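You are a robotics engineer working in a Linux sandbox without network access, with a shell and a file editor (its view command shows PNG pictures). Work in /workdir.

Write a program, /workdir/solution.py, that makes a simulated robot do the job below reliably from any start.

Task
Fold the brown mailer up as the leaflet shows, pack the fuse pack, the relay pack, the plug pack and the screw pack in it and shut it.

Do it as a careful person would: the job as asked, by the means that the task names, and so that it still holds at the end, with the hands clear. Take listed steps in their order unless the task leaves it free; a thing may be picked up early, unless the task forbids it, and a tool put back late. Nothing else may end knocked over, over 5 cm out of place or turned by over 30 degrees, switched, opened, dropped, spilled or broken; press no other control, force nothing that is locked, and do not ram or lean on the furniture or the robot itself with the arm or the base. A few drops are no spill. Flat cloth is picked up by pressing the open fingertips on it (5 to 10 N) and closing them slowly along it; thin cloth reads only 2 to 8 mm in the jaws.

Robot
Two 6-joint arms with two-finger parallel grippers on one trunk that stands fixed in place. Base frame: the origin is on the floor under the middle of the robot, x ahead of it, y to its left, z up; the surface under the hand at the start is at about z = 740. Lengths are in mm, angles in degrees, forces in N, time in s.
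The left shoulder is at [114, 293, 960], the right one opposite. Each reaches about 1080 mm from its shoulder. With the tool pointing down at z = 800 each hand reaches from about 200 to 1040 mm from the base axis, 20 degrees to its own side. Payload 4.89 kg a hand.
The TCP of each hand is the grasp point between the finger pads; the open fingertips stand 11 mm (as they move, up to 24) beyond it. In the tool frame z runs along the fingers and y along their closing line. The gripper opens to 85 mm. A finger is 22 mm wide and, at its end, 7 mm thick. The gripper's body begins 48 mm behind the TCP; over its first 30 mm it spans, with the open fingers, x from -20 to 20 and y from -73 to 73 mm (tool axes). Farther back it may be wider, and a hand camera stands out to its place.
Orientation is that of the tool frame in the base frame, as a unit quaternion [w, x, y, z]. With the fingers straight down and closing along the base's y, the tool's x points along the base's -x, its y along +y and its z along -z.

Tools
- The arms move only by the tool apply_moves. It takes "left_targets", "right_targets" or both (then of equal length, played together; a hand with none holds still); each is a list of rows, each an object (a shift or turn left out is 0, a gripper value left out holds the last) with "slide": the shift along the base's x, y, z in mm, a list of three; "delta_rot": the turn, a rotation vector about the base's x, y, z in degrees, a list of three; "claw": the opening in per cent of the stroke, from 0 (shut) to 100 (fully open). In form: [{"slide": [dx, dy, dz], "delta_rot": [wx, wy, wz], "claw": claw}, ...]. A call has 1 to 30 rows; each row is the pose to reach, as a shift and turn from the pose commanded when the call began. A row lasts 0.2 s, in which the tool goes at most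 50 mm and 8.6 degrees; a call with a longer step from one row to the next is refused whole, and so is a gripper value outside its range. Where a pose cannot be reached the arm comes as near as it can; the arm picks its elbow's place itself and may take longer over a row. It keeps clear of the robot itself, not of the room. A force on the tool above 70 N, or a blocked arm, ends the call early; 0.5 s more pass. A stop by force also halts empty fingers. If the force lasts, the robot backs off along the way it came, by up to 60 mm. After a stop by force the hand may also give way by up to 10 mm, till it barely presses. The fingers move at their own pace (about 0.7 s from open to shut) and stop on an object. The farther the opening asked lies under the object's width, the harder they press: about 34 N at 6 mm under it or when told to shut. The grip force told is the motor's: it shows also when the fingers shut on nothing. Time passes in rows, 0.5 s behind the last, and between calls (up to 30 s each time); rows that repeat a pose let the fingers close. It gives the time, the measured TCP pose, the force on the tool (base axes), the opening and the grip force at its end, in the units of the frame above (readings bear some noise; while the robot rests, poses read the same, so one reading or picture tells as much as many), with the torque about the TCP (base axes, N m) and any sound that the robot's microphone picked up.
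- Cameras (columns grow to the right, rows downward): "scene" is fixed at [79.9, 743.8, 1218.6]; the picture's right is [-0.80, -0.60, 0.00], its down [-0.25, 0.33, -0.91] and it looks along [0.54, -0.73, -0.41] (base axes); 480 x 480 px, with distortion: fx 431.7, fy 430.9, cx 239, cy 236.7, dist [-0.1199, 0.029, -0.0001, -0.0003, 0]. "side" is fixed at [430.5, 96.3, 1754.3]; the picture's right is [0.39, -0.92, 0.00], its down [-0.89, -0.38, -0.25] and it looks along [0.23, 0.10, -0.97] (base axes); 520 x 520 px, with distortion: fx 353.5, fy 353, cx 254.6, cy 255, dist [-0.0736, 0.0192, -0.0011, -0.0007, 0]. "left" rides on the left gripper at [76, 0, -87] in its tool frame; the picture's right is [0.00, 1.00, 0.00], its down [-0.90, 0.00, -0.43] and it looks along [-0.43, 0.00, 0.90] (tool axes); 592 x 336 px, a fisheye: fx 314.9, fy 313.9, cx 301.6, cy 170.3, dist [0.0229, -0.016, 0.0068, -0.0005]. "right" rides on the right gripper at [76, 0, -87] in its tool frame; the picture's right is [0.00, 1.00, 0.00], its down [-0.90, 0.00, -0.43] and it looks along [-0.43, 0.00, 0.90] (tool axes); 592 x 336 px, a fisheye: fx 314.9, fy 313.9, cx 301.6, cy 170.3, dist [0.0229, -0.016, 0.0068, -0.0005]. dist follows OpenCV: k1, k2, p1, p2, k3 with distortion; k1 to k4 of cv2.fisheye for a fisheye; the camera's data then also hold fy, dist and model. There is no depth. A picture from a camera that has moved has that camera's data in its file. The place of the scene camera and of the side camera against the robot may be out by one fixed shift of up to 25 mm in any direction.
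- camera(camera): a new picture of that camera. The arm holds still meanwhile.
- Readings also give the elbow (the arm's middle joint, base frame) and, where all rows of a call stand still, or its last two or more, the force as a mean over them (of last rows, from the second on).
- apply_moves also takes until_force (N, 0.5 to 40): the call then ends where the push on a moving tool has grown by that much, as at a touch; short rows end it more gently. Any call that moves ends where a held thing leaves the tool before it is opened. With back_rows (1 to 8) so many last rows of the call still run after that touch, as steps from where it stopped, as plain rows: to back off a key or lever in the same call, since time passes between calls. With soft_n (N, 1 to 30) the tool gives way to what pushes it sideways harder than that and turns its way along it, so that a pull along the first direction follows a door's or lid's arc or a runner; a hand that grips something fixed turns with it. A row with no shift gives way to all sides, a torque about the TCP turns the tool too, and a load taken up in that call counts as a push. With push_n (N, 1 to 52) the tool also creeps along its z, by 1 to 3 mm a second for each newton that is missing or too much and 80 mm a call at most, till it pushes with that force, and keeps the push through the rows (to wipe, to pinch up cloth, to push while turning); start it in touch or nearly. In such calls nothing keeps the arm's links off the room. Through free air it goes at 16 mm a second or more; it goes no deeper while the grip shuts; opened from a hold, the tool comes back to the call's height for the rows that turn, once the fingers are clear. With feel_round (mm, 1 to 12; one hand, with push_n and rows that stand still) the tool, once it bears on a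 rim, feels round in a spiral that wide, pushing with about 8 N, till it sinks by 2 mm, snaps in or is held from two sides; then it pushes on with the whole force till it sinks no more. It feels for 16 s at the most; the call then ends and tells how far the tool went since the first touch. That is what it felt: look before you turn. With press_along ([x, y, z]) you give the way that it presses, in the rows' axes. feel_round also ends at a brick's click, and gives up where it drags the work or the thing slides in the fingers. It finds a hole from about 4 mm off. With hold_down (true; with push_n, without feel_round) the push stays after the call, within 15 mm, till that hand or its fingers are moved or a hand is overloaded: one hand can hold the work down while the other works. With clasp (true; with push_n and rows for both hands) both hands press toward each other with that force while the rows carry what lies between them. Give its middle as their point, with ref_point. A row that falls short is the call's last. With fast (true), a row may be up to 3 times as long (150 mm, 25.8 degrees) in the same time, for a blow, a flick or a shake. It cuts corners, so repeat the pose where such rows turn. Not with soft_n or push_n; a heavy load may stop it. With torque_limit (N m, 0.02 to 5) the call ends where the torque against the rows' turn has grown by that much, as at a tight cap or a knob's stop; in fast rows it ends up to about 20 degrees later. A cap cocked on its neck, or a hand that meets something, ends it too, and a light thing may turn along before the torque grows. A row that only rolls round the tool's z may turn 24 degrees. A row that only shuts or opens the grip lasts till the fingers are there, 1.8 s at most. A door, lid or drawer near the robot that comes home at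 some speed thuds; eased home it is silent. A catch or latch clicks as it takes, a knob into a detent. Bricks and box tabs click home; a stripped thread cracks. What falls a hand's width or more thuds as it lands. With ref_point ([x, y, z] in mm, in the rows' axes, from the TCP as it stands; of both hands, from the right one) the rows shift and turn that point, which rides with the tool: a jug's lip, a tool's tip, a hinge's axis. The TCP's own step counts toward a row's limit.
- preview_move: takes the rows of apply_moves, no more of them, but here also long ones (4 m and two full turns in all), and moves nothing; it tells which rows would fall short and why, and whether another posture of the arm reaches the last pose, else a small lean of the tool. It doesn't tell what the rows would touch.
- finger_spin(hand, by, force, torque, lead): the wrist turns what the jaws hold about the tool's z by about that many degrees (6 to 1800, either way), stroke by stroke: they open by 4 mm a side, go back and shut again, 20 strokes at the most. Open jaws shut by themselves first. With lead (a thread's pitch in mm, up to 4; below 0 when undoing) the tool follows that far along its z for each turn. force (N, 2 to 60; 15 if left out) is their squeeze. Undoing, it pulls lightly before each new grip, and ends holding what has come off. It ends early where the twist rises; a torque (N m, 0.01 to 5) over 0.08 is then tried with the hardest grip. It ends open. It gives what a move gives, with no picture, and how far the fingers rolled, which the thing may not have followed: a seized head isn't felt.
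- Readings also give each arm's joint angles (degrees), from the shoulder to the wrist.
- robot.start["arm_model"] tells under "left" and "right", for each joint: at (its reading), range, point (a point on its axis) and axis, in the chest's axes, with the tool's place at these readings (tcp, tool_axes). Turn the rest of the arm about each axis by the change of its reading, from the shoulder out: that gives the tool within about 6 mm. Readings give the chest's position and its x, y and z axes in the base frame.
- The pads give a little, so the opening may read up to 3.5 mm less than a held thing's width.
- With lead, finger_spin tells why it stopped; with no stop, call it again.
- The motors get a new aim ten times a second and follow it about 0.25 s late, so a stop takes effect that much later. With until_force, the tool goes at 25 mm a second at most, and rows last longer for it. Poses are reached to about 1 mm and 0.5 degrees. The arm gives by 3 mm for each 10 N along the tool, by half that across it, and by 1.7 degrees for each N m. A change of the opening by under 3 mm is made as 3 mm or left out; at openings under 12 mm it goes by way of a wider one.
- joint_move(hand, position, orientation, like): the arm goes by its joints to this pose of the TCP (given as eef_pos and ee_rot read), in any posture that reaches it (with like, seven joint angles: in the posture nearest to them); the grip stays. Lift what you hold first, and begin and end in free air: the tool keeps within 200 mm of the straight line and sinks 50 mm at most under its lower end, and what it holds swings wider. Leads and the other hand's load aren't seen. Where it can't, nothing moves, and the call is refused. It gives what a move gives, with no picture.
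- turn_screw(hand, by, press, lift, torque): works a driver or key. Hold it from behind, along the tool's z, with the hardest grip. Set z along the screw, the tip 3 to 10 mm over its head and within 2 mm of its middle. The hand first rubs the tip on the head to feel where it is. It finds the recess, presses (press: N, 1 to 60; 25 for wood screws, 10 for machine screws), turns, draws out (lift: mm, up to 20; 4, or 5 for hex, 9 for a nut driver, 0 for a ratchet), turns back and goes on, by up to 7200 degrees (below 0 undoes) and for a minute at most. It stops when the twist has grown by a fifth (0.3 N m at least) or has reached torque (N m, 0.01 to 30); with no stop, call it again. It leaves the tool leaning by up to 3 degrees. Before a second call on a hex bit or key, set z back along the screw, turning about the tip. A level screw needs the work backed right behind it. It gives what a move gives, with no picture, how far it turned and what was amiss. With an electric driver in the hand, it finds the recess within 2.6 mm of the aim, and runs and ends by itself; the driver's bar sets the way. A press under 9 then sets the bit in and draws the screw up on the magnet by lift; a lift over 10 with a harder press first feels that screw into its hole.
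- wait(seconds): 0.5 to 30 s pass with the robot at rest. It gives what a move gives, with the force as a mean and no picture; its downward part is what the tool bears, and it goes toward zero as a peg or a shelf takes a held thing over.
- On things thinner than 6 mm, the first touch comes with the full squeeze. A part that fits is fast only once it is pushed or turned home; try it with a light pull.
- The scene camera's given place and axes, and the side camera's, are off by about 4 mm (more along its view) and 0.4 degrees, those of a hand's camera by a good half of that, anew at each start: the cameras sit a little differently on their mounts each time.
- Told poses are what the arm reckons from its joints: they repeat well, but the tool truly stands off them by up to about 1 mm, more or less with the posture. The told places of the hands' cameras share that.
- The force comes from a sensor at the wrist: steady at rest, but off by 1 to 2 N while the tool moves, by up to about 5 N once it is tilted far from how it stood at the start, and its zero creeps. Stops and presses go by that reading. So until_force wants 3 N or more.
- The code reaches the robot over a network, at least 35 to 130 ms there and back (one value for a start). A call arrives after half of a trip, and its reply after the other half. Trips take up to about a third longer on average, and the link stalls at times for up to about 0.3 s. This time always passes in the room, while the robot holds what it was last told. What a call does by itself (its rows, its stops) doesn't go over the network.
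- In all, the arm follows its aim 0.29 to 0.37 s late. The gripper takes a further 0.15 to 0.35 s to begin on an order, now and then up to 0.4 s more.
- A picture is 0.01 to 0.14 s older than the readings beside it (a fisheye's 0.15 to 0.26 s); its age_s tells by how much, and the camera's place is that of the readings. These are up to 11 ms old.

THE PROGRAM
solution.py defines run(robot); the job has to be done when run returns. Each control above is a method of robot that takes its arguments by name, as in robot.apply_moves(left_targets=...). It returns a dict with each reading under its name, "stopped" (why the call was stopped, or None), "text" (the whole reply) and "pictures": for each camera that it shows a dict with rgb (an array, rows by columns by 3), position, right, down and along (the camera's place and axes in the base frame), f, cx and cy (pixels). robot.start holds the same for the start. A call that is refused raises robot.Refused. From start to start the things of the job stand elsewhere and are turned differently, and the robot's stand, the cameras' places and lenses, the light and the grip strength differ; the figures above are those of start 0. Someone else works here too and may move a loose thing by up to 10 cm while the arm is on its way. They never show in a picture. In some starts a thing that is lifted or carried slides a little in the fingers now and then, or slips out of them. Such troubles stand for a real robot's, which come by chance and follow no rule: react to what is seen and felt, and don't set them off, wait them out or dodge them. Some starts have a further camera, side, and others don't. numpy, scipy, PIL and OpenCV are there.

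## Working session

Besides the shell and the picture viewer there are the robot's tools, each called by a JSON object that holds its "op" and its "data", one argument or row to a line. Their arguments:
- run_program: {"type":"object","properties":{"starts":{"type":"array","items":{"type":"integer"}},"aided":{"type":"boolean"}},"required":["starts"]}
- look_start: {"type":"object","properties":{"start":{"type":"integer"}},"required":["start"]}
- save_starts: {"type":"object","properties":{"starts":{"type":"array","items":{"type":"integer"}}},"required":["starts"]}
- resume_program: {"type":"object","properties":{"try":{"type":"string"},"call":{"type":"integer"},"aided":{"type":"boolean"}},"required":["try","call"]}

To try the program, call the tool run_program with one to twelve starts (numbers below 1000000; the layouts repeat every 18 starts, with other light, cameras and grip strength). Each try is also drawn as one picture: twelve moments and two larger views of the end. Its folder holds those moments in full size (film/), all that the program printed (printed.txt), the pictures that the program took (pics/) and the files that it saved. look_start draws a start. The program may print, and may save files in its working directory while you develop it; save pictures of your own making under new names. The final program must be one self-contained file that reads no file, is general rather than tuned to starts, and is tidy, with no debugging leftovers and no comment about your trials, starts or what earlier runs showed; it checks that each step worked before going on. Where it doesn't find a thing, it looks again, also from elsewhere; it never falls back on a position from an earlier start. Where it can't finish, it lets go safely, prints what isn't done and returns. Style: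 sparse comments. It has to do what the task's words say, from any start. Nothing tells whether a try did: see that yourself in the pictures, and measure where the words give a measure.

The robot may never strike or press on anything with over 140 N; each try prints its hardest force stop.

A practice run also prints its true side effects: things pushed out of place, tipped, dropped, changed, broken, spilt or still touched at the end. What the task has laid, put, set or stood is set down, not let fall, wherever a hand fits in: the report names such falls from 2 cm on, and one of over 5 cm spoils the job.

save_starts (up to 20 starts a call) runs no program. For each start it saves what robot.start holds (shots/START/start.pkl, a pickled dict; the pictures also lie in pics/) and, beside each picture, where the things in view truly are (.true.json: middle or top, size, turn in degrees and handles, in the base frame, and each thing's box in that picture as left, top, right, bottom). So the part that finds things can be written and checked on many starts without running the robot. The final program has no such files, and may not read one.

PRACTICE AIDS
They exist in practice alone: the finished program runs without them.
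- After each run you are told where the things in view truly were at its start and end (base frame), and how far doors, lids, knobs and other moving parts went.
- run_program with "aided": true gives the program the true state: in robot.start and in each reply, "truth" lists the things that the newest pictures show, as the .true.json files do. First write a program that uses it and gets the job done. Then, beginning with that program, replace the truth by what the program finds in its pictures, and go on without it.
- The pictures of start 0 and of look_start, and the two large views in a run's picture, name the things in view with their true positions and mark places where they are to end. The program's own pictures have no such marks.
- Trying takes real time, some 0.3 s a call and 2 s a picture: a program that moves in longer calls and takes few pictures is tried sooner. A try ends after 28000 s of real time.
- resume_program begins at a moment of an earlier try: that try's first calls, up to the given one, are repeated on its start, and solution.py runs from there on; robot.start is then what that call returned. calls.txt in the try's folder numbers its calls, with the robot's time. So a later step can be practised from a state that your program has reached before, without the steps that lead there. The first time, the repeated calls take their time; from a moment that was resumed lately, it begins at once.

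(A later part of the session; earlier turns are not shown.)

View /workdir/runs/073_start612016/film.png

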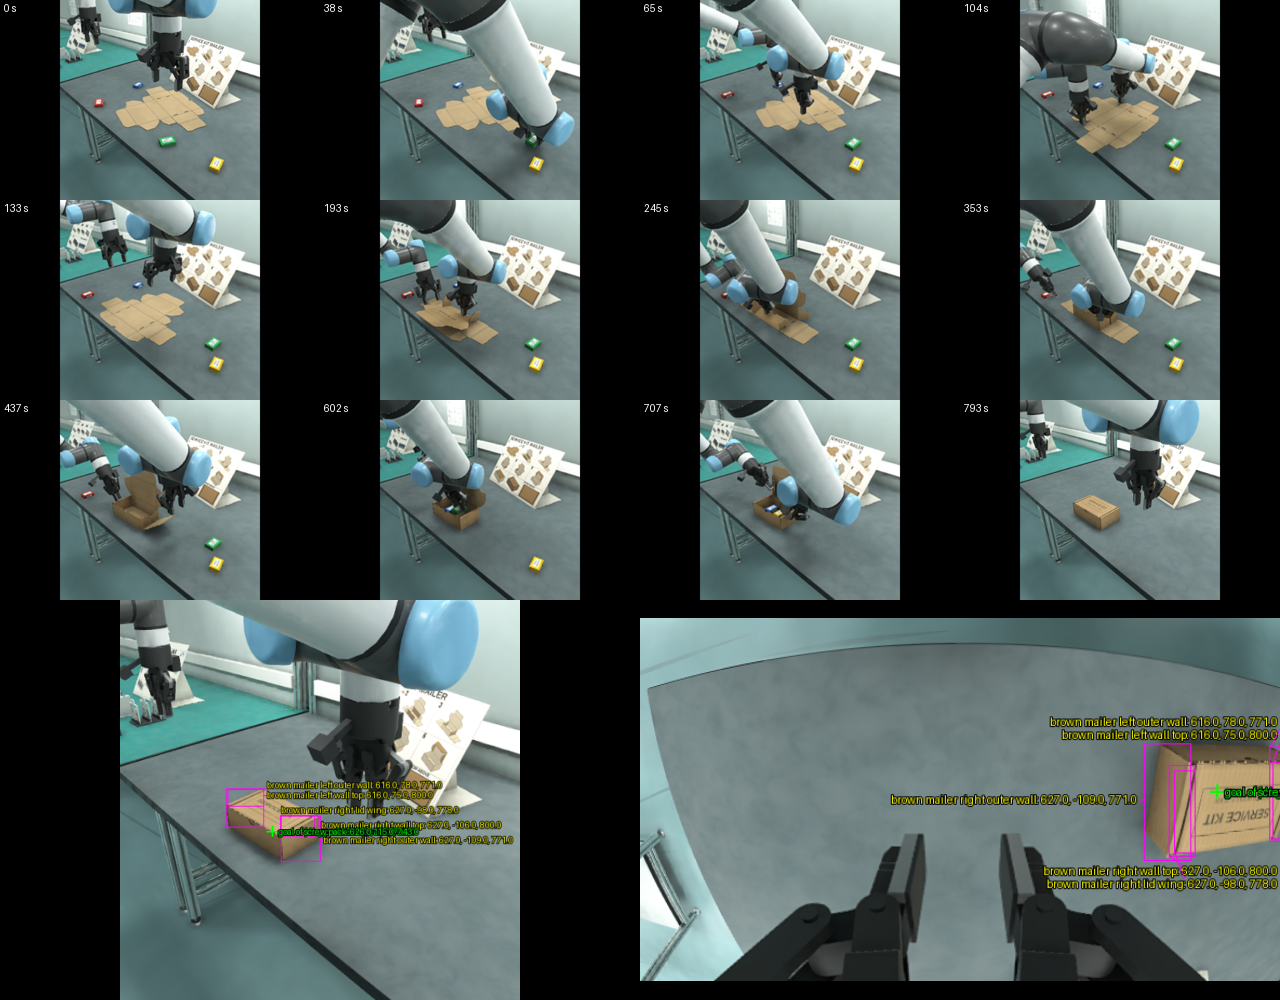

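```bash
cd /workdir && sed -n 18,49p runs/072_start108002/calls.txt | tr '\n' ';'; echo; python3 -c "
import ast;ast.parse(open('solution.py').read());print('ok')"; cmp solution.py runs/073_start648017/solution.py && echo same
```

```text
18 23.2 s apply_moves;19 25.0 s apply_moves;20 26.9 s apply_moves;21 28.9 s apply_moves;22 30.0 s wait;23 30.1 s camera;24 31.5 s apply_moves;25 32.6 s wait;26 32.7 s camera;27 33.7 s apply_moves;28 35.4 s apply_moves;29 37.6 s apply_moves;30 40.7 s apply_moves;31 43.0 s apply_moves;32 44.3 s apply_moves;33 45.7 s apply_moves;34 48.2 s apply_moves;35 49.3 s wait;36 49.4 s camera;37 50.8 s apply_moves;38 52.0 s wait;39 52.1 s camera;40 53.1 s apply_moves;41 54.8 s apply_moves;42 57.0 s apply_moves;43 59.5 s apply_moves;44 60.2 s apply_moves;45 62.1 s apply_moves;46 64.9 s apply_moves;47 66.0 s wait;48 66.1 s camera;49 66.2 s camera;
ok
same
```

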